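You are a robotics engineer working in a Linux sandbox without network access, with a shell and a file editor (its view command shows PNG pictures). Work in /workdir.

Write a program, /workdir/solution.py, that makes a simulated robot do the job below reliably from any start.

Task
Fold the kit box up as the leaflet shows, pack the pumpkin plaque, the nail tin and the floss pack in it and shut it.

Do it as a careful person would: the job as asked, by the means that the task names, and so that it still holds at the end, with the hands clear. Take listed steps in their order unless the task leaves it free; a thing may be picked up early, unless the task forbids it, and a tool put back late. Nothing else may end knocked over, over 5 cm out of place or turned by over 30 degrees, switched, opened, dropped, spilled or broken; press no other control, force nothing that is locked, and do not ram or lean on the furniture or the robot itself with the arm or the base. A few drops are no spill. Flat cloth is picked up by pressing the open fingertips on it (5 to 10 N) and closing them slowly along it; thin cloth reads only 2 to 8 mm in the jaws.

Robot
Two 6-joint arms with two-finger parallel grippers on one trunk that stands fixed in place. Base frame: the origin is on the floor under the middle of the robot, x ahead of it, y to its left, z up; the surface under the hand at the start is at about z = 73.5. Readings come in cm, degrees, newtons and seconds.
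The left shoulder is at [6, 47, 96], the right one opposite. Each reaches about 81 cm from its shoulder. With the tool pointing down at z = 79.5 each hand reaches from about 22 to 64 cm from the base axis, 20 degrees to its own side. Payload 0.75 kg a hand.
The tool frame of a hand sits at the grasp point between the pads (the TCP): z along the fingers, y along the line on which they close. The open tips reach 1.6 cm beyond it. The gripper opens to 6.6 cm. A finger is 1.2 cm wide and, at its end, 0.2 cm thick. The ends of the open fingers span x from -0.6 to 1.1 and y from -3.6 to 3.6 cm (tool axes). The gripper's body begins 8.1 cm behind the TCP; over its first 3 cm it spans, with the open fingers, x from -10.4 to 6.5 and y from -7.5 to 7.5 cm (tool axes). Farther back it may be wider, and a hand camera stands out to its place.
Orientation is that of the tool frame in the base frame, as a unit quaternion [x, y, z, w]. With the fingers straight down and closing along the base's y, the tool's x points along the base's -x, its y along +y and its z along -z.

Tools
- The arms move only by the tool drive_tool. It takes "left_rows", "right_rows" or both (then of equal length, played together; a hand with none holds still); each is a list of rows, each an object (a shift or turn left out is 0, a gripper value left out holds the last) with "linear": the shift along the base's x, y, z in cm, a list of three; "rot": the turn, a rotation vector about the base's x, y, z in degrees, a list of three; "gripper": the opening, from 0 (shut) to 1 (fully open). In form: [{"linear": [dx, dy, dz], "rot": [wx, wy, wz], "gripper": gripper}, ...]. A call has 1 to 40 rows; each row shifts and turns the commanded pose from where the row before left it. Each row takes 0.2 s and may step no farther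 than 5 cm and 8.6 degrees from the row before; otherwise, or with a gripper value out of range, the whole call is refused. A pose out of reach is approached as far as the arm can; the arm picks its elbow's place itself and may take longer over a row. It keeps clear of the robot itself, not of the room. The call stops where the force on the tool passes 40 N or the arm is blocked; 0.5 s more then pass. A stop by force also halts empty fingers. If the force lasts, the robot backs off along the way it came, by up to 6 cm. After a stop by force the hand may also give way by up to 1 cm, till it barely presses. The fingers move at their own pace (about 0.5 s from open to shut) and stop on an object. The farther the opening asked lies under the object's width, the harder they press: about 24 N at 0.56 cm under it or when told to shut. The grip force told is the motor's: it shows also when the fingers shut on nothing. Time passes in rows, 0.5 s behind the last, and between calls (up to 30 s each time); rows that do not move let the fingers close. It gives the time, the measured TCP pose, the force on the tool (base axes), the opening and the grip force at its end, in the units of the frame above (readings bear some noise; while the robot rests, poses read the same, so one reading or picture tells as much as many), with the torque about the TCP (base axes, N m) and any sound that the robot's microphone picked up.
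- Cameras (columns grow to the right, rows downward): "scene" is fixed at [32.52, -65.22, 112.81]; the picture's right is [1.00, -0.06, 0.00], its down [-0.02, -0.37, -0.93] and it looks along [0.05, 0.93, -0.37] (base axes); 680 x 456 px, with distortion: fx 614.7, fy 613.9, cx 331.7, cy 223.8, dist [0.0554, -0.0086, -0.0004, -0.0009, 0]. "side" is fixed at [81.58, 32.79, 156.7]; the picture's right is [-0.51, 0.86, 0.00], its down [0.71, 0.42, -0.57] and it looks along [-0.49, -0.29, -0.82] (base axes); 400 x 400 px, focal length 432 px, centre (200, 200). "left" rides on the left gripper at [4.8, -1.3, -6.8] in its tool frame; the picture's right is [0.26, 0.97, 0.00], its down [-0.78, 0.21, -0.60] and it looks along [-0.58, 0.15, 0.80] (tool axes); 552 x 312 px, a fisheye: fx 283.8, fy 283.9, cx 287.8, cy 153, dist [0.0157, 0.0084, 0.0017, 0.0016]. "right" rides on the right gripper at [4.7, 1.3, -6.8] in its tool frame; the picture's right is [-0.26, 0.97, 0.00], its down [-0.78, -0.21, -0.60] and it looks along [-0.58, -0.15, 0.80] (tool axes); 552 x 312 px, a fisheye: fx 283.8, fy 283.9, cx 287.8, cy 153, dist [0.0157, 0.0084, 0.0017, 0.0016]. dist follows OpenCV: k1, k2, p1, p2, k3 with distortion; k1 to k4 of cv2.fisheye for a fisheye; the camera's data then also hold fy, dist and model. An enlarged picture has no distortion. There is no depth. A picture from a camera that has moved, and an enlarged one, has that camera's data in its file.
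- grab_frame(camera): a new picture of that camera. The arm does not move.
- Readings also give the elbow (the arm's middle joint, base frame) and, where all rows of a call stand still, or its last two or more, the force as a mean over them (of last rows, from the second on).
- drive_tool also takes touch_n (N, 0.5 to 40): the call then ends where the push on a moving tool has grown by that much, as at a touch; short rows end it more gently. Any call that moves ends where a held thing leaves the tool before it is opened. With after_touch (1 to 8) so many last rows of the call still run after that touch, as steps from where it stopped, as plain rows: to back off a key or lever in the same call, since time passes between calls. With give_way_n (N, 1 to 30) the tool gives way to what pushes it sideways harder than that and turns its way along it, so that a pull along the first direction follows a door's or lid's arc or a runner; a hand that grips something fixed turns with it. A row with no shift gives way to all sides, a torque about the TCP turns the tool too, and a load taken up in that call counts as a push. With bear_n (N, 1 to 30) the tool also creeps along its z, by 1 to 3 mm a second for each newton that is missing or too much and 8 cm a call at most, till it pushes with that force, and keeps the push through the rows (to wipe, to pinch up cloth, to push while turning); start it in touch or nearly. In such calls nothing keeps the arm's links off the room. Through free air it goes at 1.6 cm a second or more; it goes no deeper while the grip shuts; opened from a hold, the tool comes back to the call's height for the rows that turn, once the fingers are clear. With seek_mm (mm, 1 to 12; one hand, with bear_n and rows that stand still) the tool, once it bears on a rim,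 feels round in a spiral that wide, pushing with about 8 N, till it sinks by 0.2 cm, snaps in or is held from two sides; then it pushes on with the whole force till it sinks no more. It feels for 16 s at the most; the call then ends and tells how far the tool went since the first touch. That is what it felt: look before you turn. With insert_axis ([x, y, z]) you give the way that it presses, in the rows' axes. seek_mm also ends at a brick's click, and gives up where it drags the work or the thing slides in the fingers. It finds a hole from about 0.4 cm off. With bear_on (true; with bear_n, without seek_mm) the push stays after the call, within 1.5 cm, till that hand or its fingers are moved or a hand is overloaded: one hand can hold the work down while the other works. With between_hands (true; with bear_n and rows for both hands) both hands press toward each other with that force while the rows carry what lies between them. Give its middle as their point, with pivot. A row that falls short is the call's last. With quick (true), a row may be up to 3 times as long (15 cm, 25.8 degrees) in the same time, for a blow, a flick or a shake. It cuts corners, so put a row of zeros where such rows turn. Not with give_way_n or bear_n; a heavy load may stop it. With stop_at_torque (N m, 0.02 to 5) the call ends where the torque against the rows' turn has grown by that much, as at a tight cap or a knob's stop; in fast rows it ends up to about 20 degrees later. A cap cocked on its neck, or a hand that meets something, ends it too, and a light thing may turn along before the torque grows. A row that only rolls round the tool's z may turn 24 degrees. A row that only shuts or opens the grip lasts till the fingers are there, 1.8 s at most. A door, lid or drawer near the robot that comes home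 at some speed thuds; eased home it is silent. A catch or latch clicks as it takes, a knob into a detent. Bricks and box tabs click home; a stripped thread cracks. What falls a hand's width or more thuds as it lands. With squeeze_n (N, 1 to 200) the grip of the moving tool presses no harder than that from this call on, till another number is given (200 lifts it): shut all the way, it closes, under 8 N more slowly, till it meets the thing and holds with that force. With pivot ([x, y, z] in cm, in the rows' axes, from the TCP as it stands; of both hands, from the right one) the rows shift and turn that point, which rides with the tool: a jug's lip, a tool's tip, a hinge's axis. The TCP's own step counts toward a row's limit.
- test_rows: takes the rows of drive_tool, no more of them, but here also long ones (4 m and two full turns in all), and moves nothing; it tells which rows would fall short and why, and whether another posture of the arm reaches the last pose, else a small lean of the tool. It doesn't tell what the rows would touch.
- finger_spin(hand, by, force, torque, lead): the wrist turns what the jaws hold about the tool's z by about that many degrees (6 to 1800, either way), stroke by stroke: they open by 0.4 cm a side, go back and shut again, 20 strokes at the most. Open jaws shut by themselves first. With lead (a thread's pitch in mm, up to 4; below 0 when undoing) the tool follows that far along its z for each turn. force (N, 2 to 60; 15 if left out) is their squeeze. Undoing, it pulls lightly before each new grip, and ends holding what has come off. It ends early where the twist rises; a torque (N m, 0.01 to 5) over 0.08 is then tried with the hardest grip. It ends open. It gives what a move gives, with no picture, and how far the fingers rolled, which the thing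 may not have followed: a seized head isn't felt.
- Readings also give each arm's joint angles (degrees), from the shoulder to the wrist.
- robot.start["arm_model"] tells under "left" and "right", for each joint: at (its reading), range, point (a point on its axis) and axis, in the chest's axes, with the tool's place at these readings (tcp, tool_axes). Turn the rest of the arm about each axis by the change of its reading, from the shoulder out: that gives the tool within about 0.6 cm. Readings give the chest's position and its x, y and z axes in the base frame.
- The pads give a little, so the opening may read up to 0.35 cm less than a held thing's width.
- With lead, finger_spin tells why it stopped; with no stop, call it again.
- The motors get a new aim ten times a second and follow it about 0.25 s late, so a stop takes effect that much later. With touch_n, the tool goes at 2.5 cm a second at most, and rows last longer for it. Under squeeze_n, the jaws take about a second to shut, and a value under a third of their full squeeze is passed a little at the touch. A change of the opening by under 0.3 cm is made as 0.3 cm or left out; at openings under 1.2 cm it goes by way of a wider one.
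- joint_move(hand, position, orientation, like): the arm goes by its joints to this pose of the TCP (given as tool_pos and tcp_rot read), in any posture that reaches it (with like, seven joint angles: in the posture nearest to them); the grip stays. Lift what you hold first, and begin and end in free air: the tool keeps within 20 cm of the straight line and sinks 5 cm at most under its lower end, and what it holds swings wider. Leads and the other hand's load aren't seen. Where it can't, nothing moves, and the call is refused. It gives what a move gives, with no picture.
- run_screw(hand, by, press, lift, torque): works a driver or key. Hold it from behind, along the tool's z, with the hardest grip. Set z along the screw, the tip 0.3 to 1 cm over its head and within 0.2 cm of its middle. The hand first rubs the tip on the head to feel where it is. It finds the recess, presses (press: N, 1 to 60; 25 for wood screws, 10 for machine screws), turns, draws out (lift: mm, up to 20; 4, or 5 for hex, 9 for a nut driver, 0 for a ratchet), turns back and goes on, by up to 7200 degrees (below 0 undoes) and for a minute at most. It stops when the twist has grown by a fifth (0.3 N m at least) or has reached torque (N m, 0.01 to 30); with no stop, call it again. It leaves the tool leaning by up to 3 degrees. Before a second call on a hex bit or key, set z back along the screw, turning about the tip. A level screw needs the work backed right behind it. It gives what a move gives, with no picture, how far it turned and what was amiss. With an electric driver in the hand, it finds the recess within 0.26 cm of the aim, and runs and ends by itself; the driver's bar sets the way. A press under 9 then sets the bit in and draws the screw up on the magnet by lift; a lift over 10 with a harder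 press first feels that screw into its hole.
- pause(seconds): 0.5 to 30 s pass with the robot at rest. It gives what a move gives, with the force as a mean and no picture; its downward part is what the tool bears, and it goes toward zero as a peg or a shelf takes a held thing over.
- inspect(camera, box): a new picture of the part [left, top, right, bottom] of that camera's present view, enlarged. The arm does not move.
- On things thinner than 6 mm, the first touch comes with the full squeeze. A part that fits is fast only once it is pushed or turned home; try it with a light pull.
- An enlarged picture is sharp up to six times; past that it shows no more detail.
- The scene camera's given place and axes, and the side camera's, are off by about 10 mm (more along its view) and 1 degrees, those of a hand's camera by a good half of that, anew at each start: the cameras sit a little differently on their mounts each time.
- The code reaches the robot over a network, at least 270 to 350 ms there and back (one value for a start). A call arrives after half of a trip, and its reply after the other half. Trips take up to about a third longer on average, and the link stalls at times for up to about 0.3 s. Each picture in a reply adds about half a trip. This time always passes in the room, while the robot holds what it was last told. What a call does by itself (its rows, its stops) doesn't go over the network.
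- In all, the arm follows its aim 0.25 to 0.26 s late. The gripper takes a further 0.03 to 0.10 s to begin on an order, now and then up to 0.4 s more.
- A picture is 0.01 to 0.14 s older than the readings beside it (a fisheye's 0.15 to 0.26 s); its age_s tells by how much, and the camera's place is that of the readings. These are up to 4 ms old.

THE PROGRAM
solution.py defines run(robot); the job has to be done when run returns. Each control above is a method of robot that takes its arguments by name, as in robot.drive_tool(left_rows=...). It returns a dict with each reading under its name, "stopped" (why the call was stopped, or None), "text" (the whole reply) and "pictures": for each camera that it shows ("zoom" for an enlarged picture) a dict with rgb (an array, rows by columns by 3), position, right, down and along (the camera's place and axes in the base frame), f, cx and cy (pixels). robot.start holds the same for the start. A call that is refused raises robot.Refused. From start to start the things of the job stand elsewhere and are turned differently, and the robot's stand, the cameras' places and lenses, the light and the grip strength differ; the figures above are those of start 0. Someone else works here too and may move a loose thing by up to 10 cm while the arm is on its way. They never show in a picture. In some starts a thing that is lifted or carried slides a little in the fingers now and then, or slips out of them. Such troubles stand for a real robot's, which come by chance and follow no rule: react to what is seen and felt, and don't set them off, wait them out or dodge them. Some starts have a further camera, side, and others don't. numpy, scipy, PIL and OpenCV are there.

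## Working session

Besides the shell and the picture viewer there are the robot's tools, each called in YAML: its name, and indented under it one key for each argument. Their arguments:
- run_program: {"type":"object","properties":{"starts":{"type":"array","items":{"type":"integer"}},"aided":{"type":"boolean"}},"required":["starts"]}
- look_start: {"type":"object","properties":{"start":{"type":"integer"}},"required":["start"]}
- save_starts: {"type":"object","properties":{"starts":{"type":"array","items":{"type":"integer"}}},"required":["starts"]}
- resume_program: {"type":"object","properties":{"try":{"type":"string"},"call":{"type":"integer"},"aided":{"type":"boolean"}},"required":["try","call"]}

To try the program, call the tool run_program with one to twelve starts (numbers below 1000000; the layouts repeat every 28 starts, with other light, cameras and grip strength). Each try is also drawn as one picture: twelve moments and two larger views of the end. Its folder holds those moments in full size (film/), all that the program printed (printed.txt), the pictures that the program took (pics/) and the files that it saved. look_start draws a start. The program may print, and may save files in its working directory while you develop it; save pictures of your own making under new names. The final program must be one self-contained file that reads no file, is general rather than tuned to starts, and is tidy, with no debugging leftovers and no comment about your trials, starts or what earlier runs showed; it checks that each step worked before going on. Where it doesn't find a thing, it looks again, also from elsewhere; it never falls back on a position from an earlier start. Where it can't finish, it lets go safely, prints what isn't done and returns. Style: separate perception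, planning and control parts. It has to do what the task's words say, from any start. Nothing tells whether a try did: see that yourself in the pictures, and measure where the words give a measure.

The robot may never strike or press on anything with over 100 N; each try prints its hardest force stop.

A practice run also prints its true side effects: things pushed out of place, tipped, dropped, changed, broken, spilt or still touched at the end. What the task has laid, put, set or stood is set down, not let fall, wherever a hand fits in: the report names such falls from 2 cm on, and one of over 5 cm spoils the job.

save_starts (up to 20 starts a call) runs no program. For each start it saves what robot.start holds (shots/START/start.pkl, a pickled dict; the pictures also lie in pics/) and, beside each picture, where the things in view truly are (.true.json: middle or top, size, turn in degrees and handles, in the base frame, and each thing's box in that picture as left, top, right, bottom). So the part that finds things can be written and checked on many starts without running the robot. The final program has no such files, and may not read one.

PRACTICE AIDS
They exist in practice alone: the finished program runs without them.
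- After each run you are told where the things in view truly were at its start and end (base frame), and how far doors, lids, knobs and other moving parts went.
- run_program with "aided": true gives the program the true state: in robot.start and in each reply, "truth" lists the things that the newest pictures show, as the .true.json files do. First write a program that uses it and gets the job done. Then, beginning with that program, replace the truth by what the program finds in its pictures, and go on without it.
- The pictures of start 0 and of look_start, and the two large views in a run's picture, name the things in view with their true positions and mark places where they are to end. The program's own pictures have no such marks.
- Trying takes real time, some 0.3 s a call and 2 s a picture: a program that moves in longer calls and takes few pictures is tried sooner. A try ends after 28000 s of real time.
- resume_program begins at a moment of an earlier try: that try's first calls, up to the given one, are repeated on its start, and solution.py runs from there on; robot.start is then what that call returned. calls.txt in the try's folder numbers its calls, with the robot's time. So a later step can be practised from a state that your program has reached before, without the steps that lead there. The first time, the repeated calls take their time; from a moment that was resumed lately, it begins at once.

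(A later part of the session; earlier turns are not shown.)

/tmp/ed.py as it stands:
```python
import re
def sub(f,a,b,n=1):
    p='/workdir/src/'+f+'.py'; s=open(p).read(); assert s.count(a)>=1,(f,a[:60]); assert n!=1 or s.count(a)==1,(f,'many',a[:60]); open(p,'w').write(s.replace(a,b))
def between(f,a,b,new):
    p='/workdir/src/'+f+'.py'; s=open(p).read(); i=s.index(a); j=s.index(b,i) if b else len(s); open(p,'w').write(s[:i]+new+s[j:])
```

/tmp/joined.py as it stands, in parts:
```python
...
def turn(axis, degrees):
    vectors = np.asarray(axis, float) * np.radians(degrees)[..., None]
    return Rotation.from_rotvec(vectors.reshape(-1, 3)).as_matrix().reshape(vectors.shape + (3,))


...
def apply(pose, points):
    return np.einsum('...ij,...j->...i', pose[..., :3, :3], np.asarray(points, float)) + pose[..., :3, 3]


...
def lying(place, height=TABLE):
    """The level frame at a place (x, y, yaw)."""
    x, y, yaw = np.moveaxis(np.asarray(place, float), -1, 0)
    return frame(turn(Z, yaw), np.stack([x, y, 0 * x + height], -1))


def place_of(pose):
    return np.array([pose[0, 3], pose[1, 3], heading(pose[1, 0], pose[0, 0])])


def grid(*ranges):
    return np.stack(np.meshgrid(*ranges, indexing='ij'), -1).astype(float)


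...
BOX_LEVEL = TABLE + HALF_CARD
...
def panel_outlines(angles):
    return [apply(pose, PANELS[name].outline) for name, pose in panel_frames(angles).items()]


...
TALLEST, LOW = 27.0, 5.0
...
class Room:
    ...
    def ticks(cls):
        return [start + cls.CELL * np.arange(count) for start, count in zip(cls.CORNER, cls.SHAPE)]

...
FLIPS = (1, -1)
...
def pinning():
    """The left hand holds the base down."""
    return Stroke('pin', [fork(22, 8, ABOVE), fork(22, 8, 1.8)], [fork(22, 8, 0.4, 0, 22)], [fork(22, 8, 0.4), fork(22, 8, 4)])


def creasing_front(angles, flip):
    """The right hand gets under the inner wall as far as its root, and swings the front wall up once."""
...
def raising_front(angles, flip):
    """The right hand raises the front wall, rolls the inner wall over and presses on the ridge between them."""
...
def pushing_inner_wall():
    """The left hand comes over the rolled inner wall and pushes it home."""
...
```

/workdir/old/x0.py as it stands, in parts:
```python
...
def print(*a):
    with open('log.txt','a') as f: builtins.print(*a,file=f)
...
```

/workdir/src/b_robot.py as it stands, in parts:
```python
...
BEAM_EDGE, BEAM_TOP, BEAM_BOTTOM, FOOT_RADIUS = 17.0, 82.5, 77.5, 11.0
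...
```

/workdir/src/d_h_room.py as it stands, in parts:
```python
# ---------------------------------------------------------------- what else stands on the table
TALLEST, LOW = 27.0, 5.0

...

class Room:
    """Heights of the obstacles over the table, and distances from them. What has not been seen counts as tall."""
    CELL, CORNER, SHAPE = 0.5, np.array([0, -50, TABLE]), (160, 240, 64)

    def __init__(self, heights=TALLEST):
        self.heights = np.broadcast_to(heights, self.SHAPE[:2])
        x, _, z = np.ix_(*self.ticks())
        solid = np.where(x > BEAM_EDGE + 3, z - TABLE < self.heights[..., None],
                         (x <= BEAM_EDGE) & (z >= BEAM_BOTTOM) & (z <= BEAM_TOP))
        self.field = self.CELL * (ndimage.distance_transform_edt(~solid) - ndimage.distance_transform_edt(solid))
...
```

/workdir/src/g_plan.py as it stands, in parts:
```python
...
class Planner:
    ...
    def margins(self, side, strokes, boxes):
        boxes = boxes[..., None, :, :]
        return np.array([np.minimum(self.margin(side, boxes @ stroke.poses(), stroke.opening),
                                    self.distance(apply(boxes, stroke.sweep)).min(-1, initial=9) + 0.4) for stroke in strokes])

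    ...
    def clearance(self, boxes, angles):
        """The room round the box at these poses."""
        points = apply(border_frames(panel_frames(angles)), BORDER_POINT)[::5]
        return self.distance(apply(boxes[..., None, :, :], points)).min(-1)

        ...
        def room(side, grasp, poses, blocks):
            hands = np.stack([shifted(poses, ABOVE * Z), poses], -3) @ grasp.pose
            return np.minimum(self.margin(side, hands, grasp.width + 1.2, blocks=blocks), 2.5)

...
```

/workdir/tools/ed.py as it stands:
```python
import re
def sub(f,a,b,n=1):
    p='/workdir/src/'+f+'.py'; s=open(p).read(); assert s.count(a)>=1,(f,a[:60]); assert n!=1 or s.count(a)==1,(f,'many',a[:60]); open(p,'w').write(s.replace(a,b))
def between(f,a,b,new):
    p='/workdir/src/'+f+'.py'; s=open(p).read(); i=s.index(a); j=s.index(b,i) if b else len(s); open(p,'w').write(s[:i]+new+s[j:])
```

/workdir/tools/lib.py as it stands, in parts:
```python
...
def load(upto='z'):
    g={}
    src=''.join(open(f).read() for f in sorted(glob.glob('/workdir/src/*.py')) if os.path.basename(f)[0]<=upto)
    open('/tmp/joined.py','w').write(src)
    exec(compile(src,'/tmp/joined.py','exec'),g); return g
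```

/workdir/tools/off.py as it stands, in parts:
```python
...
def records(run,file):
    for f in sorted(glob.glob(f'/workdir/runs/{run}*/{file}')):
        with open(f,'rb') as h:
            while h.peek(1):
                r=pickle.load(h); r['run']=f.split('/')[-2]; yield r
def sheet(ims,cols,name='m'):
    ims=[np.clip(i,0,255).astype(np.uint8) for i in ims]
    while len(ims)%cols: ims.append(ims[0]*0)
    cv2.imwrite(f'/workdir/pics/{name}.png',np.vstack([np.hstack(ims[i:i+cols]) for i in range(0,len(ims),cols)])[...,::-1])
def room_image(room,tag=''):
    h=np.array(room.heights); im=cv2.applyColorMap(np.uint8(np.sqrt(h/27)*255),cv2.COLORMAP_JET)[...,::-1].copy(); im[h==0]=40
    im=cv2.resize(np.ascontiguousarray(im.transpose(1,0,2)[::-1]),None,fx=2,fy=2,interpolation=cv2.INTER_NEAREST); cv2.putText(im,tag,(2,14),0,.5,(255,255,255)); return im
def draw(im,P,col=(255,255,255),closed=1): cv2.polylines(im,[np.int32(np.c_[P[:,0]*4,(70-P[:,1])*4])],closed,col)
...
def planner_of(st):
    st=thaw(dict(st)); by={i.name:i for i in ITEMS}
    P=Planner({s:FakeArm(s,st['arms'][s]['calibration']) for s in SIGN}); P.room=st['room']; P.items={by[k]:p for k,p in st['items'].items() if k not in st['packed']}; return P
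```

```bash
cd /workdir && echo 18; awk '$1>=880' runs/091_start18/log.txt | cut -c1-200; echo 14;  awk '$1>=850' runs/091_start14/log.txt | cut -c1-200
```

```text
18
880 lead10 m1.6 e [-0.1 -0.1 -0.5] 0.74/228/99 OFF to90/81 in90/98
890 press19 m5.8 lw=99/97 ^170 e [-0.2 0.1 -0.6] 0.74/313/9 OFF to90/81
892 left rw=94/96 ^96 e [-0.2 0.1 -0.4] 0.81/278/34 OFF to90/81
894 left fl=57/58 ^58 e [-0.3 0.1 -0.7] 0.80/381/28
894 place [49.1 -1.4 39.6] -> [41.6 12.6 -0.4] -5.0 -> 3.3 3.3
901 lead10 m1.4 e [-0.1 -0.0 0.2] 0.84/244/99 OFF to90/81 in90/98
904 right e [-0.1 0.1 0.2] 0.83/398/99 OFF to90/81 in90/98
907 left e [-0.1 -0.2 0.5] 0.85/415/99 OFF to90/81 in90/98
907 TRACE back lid flap left wing right wing left back ear right back ear m3.7 m3.3 m2.9
910    r [0.0 1.8 5.0] F 2 1 17 | -0 ? ? ? ? 95 98  | [0.0 0.0 -0.0]
912    l [-6.7 29.2 2.4] F 1 0 0 | ? 0 58 97 96 ? ?  | [0.0 0.0 -0.0]
913    l [-6.8 29.1 2.4] F 1 -0 1 | ? -0 58 98 96 ? ?  | [-0.1 -0.0 1.0]
914    l [-6.7 13.9 13.9] F 2 -3 -1 | ? 0 58 99 ? 95 ?  | [0.0 0.0 -0.0]
915    l [-6.7 21.1 12.9] F 2 -3 -2 | ? 0 58 99 ? 95 ?  | [0.0 0.0 -0.0]
916    l [-6.0 20.5 19.8] F 0 -0 -3 | ? ? 58 97 ? 95 98  | [0.0 0.0 -0.0]
918    l [1.0 34.3 6.3] F -0 11 7 | ? -24 66 97 96 ? ?  | [0.3 -0.5 -1.0]
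919 STOP stopped in row 21 (left hand): the arm was blocked (hand on something outside); the commanded pose is now the 
919 WITHDRAW Trouble('a move fell short: stopped in row 21 (left hand): the arm was blocked (hand on something outside); the commanded pose is now the measured one
930 left ba=12/34 li=-6/-35 ^0 e [-0.1 -0.1 -0.6] 0.51/217/50 0.76/563/68
930 place [42.3 -1.2 -5.3] -> [40.8 12.8 2.7] -3.7 -> 3.5 3.5
937 lead10 m3.5 e [0.1 -0.1 -0.1] 0.68/234/99 OFF ba12/34
940 right e [0.0 0.1 -0.1] 0.79/384/99 OFF ba12/34
943 left e [-0.0 -0.2 0.1] 0.77/381/99 OFF ba12/34
943 TRACE back lid flap left wing right wing left back ear right back ear m5.4 m3.7 m3.5
946    r [-0.0 1.9 4.9] F 0 -1 18 | 34 ? ? ? ? 96 98  | [0.0 0.0 -0.0]
948    l [-6.7 28.8 4.5] F 1 0 1 | ? -35 58 97 96 ? ?  | [0.0 0.0 -0.0]
949    l [-6.8 28.8 4.4] F 0 0 1 | ? -36 58 98 96 ? ?  | [0.0 0.0 -0.0]
950    l [-6.8 19.8 13.6] F 2 -2 0 | ? -6 58 99 ? 96 ?  | [0.0 0.0 -0.0]
951    l [-6.8 22.0 12.7] F -0 -0 3 | ? -7 58 99 ? 96 ?  | [0.1 -0.0 -0.0]
952    l [-6.1 22.1 19.5] F 0 -1 -2 | 34 ? ? 97 ? 96 98  | [0.1 -0.0 -0.0]
955    l [0.0 32.4 4.6] F -0 1 2 | ? -26 58 97 96 ? ?  | [0.1 -0.0 -0.0]
956    l [0.5 13.9 6.2] F -3 5 4 | ? -45 118 97 96 96 97  | [-0.4 -8.2 -2.0]
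957    r [-0.1 -2.9 8.5] F 3 2 -4 | 49 -29 81 97 96 96 97  | [-0.6 -13.1 -1.0]
958    r [-2.1 4.1 10.4] F -3 -3 1 | 49 -29 81 97 96 96 97  | [-0.6 -13.1 -1.0]
959    l [-0.1 13.4 4.1] F -1 1 2 | 41 -28 78 97 96 96 97  | [-0.6 -14.6 -1.0]
959    r [-2.1 3.3 6.5] F 0 2 1 | 41 -28 78 97 96 96 97  | [-0.6 -14.6 -1.0]
960    r [0.0 1.7 9.2] F -4 -3 1 | 41 -28 77 97 96 96 97  | [-0.6 -14.6 -1.0]
961    l [-0.1 13.4 3.6] F -0 1 2 | 39 -28 77 97 96 96 97  | [-0.6 -14.8 -1.0]
962    r [-0.5 1.1 3.6] F 0 0 1 | 39 -28 77 97 96 96 97  | [-0.6 -14.8 -1.0]
963    l [0.1 13.1 10.0] F -0 0 -2 | 46 -22 64 97 96 96 97  | [-0.6 -14.9 -1.0]
964    r [0.1 -5.7 11.8] F 3 4 -2 | ? -22 64 97 96 96 97  | [-0.6 -14.9 -1.0]
973 WITHDRAW Trouble('the box is not as expected')
980 left ba=30/37 li=-16/-25 ^-6 e [0.0 -0.1 -0.1] 0.49/234/32 0.47/295/76 0.42/458/2 0.44/611/1 0.36/89/17 0.81/567/99 OFF fl57/64
980 place [40.5 -2.5 0.2] -> [39.0 3.5 0.2] -0.9 -> 2.8 2.8
987 lead6 m3.0 e [-0.1 -0.2 -0.0] 0.84/424/99 OFF ba30/37
990 right e [-0.1 0.1 0.0] 0.87/397/99
993 left e [-0.0 0.0 -0.1] 0.87/340/99 OFF ba30/37 li-16/-25
993 TRACE back lid flap left wing right wing left back ear right back ear m5.2 m2.4 m3.4
996    r [-0.3 1.7 4.9] F -1 -2 21 | ? ? ? ? ? 96 97  | [0.0 0.0 0.0]
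998    l [-6.8 27.7 7.0] F -2 2 1 | ? -25 64 97 96 ? ?  | [0.0 0.0 0.0]
999    l [-6.8 27.6 6.9] F -2 2 1 | ? -26 64 100 96 ? ?  | [0.0 0.0 0.0]
1000    l [-6.8 22.8 12.1] F 2 -2 -1 | ? -19 64 99 ? 96 ?  | [0.0 0.0 0.0]
1001    l [-6.8 23.3 11.8] F 3 -2 -2 | ? -19 64 99 96 ? ?  | [0.0 0.0 0.0]
1002    l [-6.2 24.8 18.6] F 0 -1 -2 | ? ? ? 97 ? 96 97  | [0.0 0.0 0.0]
1004 STOP stopped in row 5 (left hand): the force on the tool passed its limit at 42 N (the readings are from after the 
1004 WITHDRAW Trouble('a move fell short: stopped in row 5 (left hand): the force on the tool passed its limit at 42 N (the readings are from after the stop); the c
1015 left ba=32/39 li=-2/-31 ^-19 e [0.0 0.1 -0.2] 0.84/380/4 0.66/552/25
1018 right e [0.0 -0.1 -0.4] 0.72/197/99 OFF ba32/39
1021 left e [0.0 -0.1 -0.2] 0.71/331/99 OFF ba32/39
1021 TRACE back lid flap left wing right wing left back ear right back ear m2.4 m2.7
1024    r [-0.2 1.6 5.0] F -3 -5 22 | ? ? ? ? ? ? 97  | [0.0 0.0 0.0]
1026    l [-0.1 31.9 5.5] F -2 1 1 | ? -31 64 97 96 ? ?  | [0.0 0.0 0.0]
1027    l [0.2 13.5 6.2] F -4 5 3 | 59 -33 116 97 96 96 99  | [-0.0 -9.0 1.0]
1028    r [-0.2 -2.8 8.6] F 2 2 -3 | 51 -29 93 97 96 ? 98  | [-0.2 -11.7 0.0]
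1029    r [-1.6 3.7 10.2] F -2 -2 1 | 51 -29 93 97 96 96 98  | [-0.2 -11.7 0.0]
1030    l [-0.1 13.6 3.9] F -1 2 3 | 44 -29 110 97 96 96 98  | [-0.3 -11.8 1.0]
1030    r [-1.7 2.9 6.2] F 1 1 1 | 44 -29 110 97 96 96 98  | [-0.3 -11.8 1.0]
1031    r [-0.1 1.5 8.7] F 0 -0 -2 | 44 -29 110 97 96 96 98  | [-0.3 -11.8 1.0]
1032    l [0.0 13.6 3.5] F -0 2 2 | 42 -29 110 97 96 96 98  | [-0.3 -12.0 0.0]
1033    r [-0.5 1.2 4.2] F 1 1 5 | 42 -29 110 97 96 96 98  | [-0.3 -12.0 0.0]
1034    l [0.1 13.1 10.0] F -0 -1 -3 | 51 -20 66 97 96 96 98  | [-0.3 -12.0 0.0]
1035    r [-0.0 -5.8 11.9] F 3 2 -1 | ? -20 66 97 96 ? ?  | [-0.3 -12.0 0.0]
1040 left ba=30/37 li=-16/-26 ^-19 e [-0.0 -0.1 0.4] 0.29/116/31 0.83/588/99 OFF fl57/66
1040 FAIL Trouble('the lid does not stay shut') [('experiment', 2186), ('work', 2051), ('shut_lid', 2036)]
1040 WITHDRAW Trouble('the lid does not stay shut')
14
852 press19 m1.0 lw=97/98 ^170 e [-0.1 -0.1 -0.2] 0.79/330/20
854 left rw=91/94 ^94 e [-0.2 -0.0 -0.2] 0.82/266/24
856 left fl=67/71 ^71 e [0.0 -0.1 -0.1] 0.79/266/32
856 place [41.0 13.2 27.2] -> [38.0 9.2 -4.8] -3.6 -> 3.0 3.0
863 lead7 m6.0 e [0.2 -0.2 -0.1] 0.70/319/99
866 right e [-0.0 -0.0 -0.1] 0.82/368/99
869 left e [0.1 -0.2 0.2] 0.80/396/99
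869 TRACE back lid flap left wing right wing left back ear right back ear m2.9 m4.0 m3.2
872    r [0.2 1.9 5.1] F 2 2 17 | 0 ? ? ? ? 94 95  | [0.0 0.0 0.0]
874    l [-7.0 29.1 2.3] F 1 1 2 | ? -0 63 98 94 ? ?  | [0.0 0.0 0.0]
875    l [-7.0 29.0 2.2] F 1 -0 1 | ? -0 63 97 94 ? ?  | [0.0 0.0 0.0]
876    l [-6.8 13.7 13.8] F 3 -3 -1 | ? 0 63 98 ? 94 ?  | [0.0 0.0 0.0]
877    l [-6.9 20.9 12.7] F 2 -2 -1 | ? -1 63 98 ? 94 ?  | [0.0 -0.1 0.0]
878    l [-6.3 20.4 20.0] F 1 -1 -1 | ? ? 63 98 ? 94 95  | [0.1 -0.1 0.0]
880    l [0.6 32.3 6.1] F 3 4 3 | ? -65 66 98 94 ? ?  | [0.3 -0.4 -1.0]
881    l [-0.6 12.7 6.5] F -9 10 14 | 91 57 66 98 ? 95 95  | [0.3 -0.4 -1.0]
882    r [0.1 -2.5 8.7] F 2 3 -3 | 91 60 56 98 ? 95 95  | [0.6 -0.6 -1.0]
883    r [0.8 2.2 9.6] F 1 -6 -5 | 91 49 119 98 94 95 95  | [1.0 -1.3 -2.0]
884    l [-0.3 12.2 4.7] F -2 1 12 | 86 79 137 97 ? 89 89  | [0.6 -1.2 -4.0]
884    r [-0.6 2.1 6.2] F 1 -4 -1 | 86 79 137 97 ? 89 89  | [0.6 -1.2 -4.0]
885    r [0.2 1.8 9.2] F -3 -2 1 | 87 84 92 97 ? 89 89  | [0.6 -1.1 -3.0]
886    l [-0.4 12.3 3.8] F 1 -0 2 | 88 89 90 97 ? 90 90  | [0.6 -1.1 -3.0]
887    r [0.3 1.6 4.9] F 1 -0 9 | 90 93 87 97 ? 90 90  | [0.6 -1.1 -3.0]
888    l [-0.5 12.2 10.0] F -0 0 -2 | 89 93 87 ? 92 90 ?  | [0.6 -1.1 -3.0]
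889    r [0.1 -5.7 12.3] F 4 2 -1 | 88 93 86 97 ? 90 90  | [0.6 -1.1 -3.0]
892 left ba=82/88 li=99/93 ^93 e [0.1 -0.5 -0.6] 0.87/259/20 OFF fl67/86
894 left li=89/93 ^93 e [0.2 -0.2 -0.7] 0.84/231/57 OFF fl67/86
894 DONE 2566s
```

```bash
cd /workdir && cat > /tmp/s1.py <<'E'
sts=[r for r in records('091_start13','states.pkl')]
st=[s for s in sts if s['n']<=422][-1]; P=planner_of(st); ang=st['angles']; print(st['n'],place_of(st['box']),{k:round(v) for k,v in ang.items()})
ims=[]
for name,s in (('13',st),('15',list(records('090_start15','states.pkl'))[-1])):
    Q=planner_of(s); im=room_image(Q.room,name)
    for o in panel_outlines(s['angles']): draw(im,apply(s['box'],o))
    for i,p in Q.items.items(): draw(im,apply(p,i.top),(255,0,255))
    ims.append(im)
sheet(ims,2)
places=grid(np.arange(24,56,1.5),np.arange(-4,36,2),np.arange(-40,85,8)); boxes=lying(places,BOX_LEVEL)
cr={**ang,'front':32,'inner':45}
parts=dict(pin=P.margins('left',[pinning()],boxes)[0],push=P.margins('left',[pushing_inner_wall()],boxes)[0],raising=P.margins('right',[raising_front(cr,f) for f in FLIPS],boxes).max(0),crease=P.margins('right',[creasing_front(ang,f) for f in FLIPS],boxes).max(0),clear=P.clearance(boxes,ang))
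m=np.min(list(parts.values()),0)
for k in range(places.shape[2]):
    i,j=np.unravel_index(m[:,:,k].argmax(),m.shape[:2]); print(places[i,j,k],{n:round(float(v[i,j,k]),1) for n,v in parts.items()},'free',(parts['clear'][:,:,k]>0.5).sum())
E
OMP_NUM_THREADS=2 tools/py /tmp/s1.py
```

```text
422 [39.3  17.57 78.85] {'front': 0, 'top': 0, 'inner': 24, 'back': 0, 'lid': 0, 'flap': 0, 'left side': 84, 'left wing': 0, 'left front ear': 91, 'left back ear': 79, 'right side': 83, 'right wing': 0, 'right front ear': 89, 'right back ear': 80}
[ 45.  10. -40.] {'pin': 2.0, 'push': 0.5, 'raising': -3.5, 'crease': -3.7, 'clear': -3.4} free 0
[ 42.  -2. -32.] {'pin': 0.2, 'push': -0.1, 'raising': -1.4, 'crease': -3.3, 'clear': -3.2} free 0
[ 39.  -4. -24.] {'pin': 1.1, 'push': 1.0, 'raising': -1.0, 'crease': -1.8, 'clear': -1.9} free 0
[ 37.5   2.  -16. ] {'pin': 1.7, 'push': 0.2, 'raising': 0.2, 'crease': -1.1, 'clear': -0.8} free 0
[34.5  2.  -8. ] {'pin': 2.4, 'push': 0.2, 'raising': 1.3, 'crease': 0.0, 'clear': -0.5} free 0
[33.  8.  0.] {'pin': 1.0, 'push': 0.7, 'raising': 1.5, 'crease': 0.3, 'clear': 0.0} free 0
[34.5 10.   8. ] {'pin': 0.2, 'push': -0.2, 'raising': 1.8, 'crease': 1.2, 'clear': -0.4} free 0
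[37.5 12.  16. ] {'pin': -0.1, 'push': -0.9, 'raising': 1.2, 'crease': -0.3, 'clear': -1.1} free 1
[36. 16. 24.] {'pin': -1.9, 'push': -1.4, 'raising': 0.2, 'crease': -0.7, 'clear': -0.5} free 0
[34.5 14.  32. ] {'pin': -2.8, 'push': -2.8, 'raising': -0.4, 'crease': -2.5, 'clear': -0.4} free 7
[30. -4. 40.] {'pin': -1.1, 'push': -2.0, 'raising': 2.0, 'crease': 1.3, 'clear': -1.5} free 23
[27.  2. 48.] {'pin': -0.6, 'push': -1.3, 'raising': 1.5, 'crease': 1.2, 'clear': -1.5} free 31
[27.  8. 56.] {'pin': -0.7, 'push': -0.5, 'raising': -1.4, 'crease': -1.6, 'clear': -1.2} free 56
[25.5  0.  64. ] {'pin': -2.3, 'push': -1.3, 'raising': -1.6, 'crease': -2.0, 'clear': -2.0} free 74
[25.5 -4.  72. ] {'pin': -3.2, 'push': -3.2, 'raising': -3.0, 'crease': -2.9, 'clear': -1.5} free 74
[25.5 -4.  80. ] {'pin': -3.3, 'push': -3.3, 'raising': -3.6, 'crease': -3.6, 'clear': -1.5} free 76
```

View /workdir/pics/m.png

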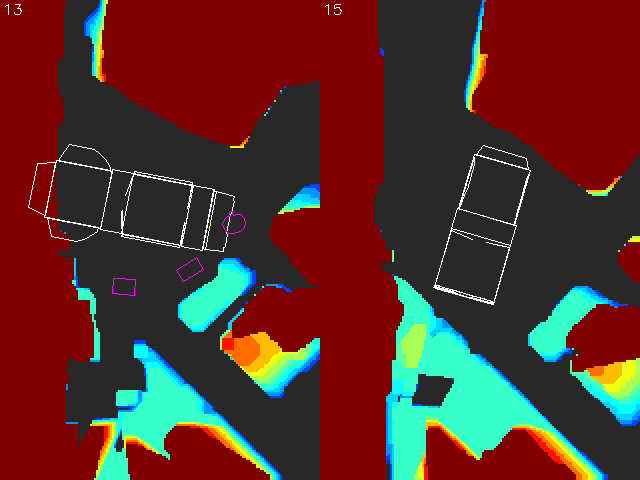

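```bash
cd /workdir && python3 - <<'E'
import json,glob
seen=set()
for f in sorted(glob.glob('shots/*/pics/*.true.json')+glob.glob('shots/*/*.true.json')):
    d=json.load(open(f)); d=d if isinstance(d,list) else d.get('things',d)
    for t in d:
        k=int(f.split('/')[1])%28
        if t['name']=='leaflet' and k not in seen: seen.add(k); print(k,{a:b for a,b in t.items() if a not in('name','box')})
E
ls runs/091_start13/film | head -20; ls runs/091_start13/pics | head -12
```

```text
13 {'centre': [45.9, 47.5, 86.8], 'size': [42.0, 19.3, 26.5], 'yaw': -29.0, 'tilt': 0, 'foot_top_z': [73.5, 100.0]}
15 {'centre': [58.0, 38.2, 86.8], 'size': [42.0, 19.3, 26.5], 'yaw': -35.0, 'tilt': 0, 'foot_top_z': [73.5, 100.0]}
2 {'centre': [62.6, 27.8, 86.8], 'size': [42.0, 19.3, 26.5], 'yaw': -88.0, 'tilt': 0, 'foot_top_z': [73.5, 100.0]}
25 {'centre': [62.3, 22.0, 86.8], 'size': [42.0, 19.3, 26.5], 'yaw': -81.0, 'tilt': 0, 'foot_top_z': [73.5, 100.0]}
3 {'centre': [61.4, 26.0, 86.8], 'size': [42.0, 19.3, 26.5], 'yaw': -89.0, 'tilt': 0, 'foot_top_z': [73.5, 100.0]}
00_0s.png
01_50s.png
02_112s.png
03_174s.png
04_246s.png
05_345s.png
06_542s.png
07_752s.png
08_935s.png
09_1095s.png
10_1350s.png
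11_1519s.png
000_left.json
000_left.png
000_right.json
000_right.png
000_scene.json
000_scene.png
000_side.json
000_side.png
006_left.json
006_left.png
009_left.json
009_left.png
```

```bash
cd /workdir && python3 - <<'E'
import cv2,glob,numpy as np
fs=sorted(glob.glob('runs/091_start13/film/*'))
a=cv2.imread(fs[0]); print(a.shape)
ps=sorted(glob.glob('runs/091_start13/pics/*.png'))
sc=[p for p in ps if 'scene' in p][:1]+[p for p in ps if 'left' in p][1:3]
ims=[cv2.resize(cv2.imread(p),(552,340)) for p in [fs[0]]+sc]
while len(ims)<4: ims.append(ims[0]*0)
cv2.imwrite('pics/m.png',np.vstack([np.hstack(ims[:2]),np.hstack(ims[2:4])]))
E
```

```text
(400, 640, 3)
```

View /workdir/pics/m.png

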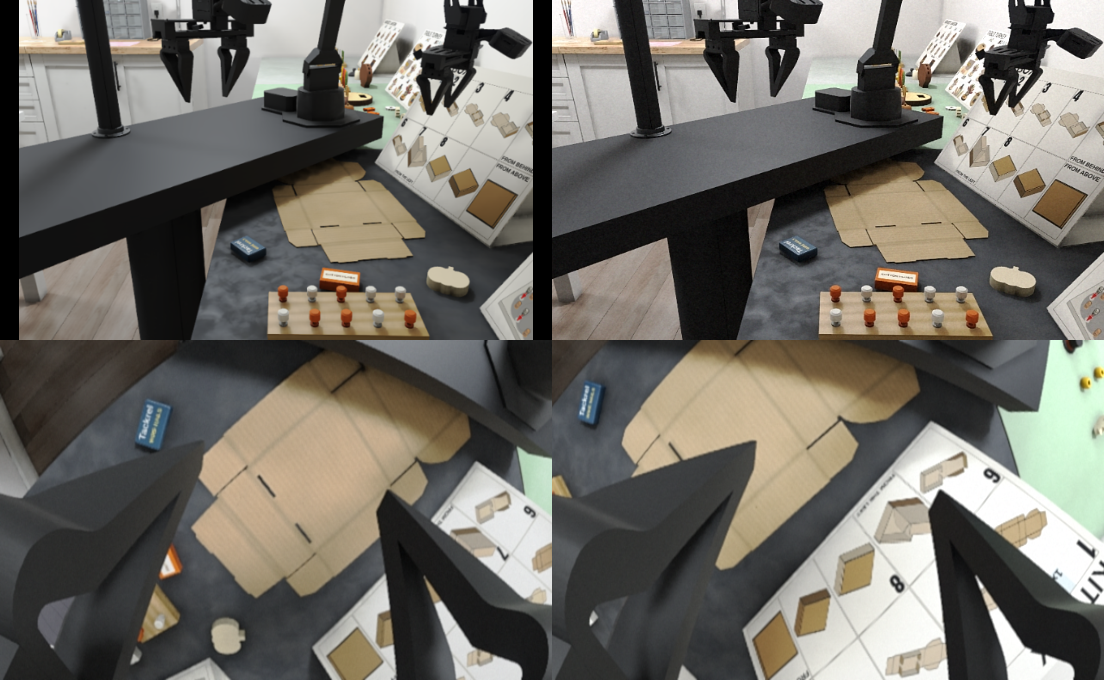

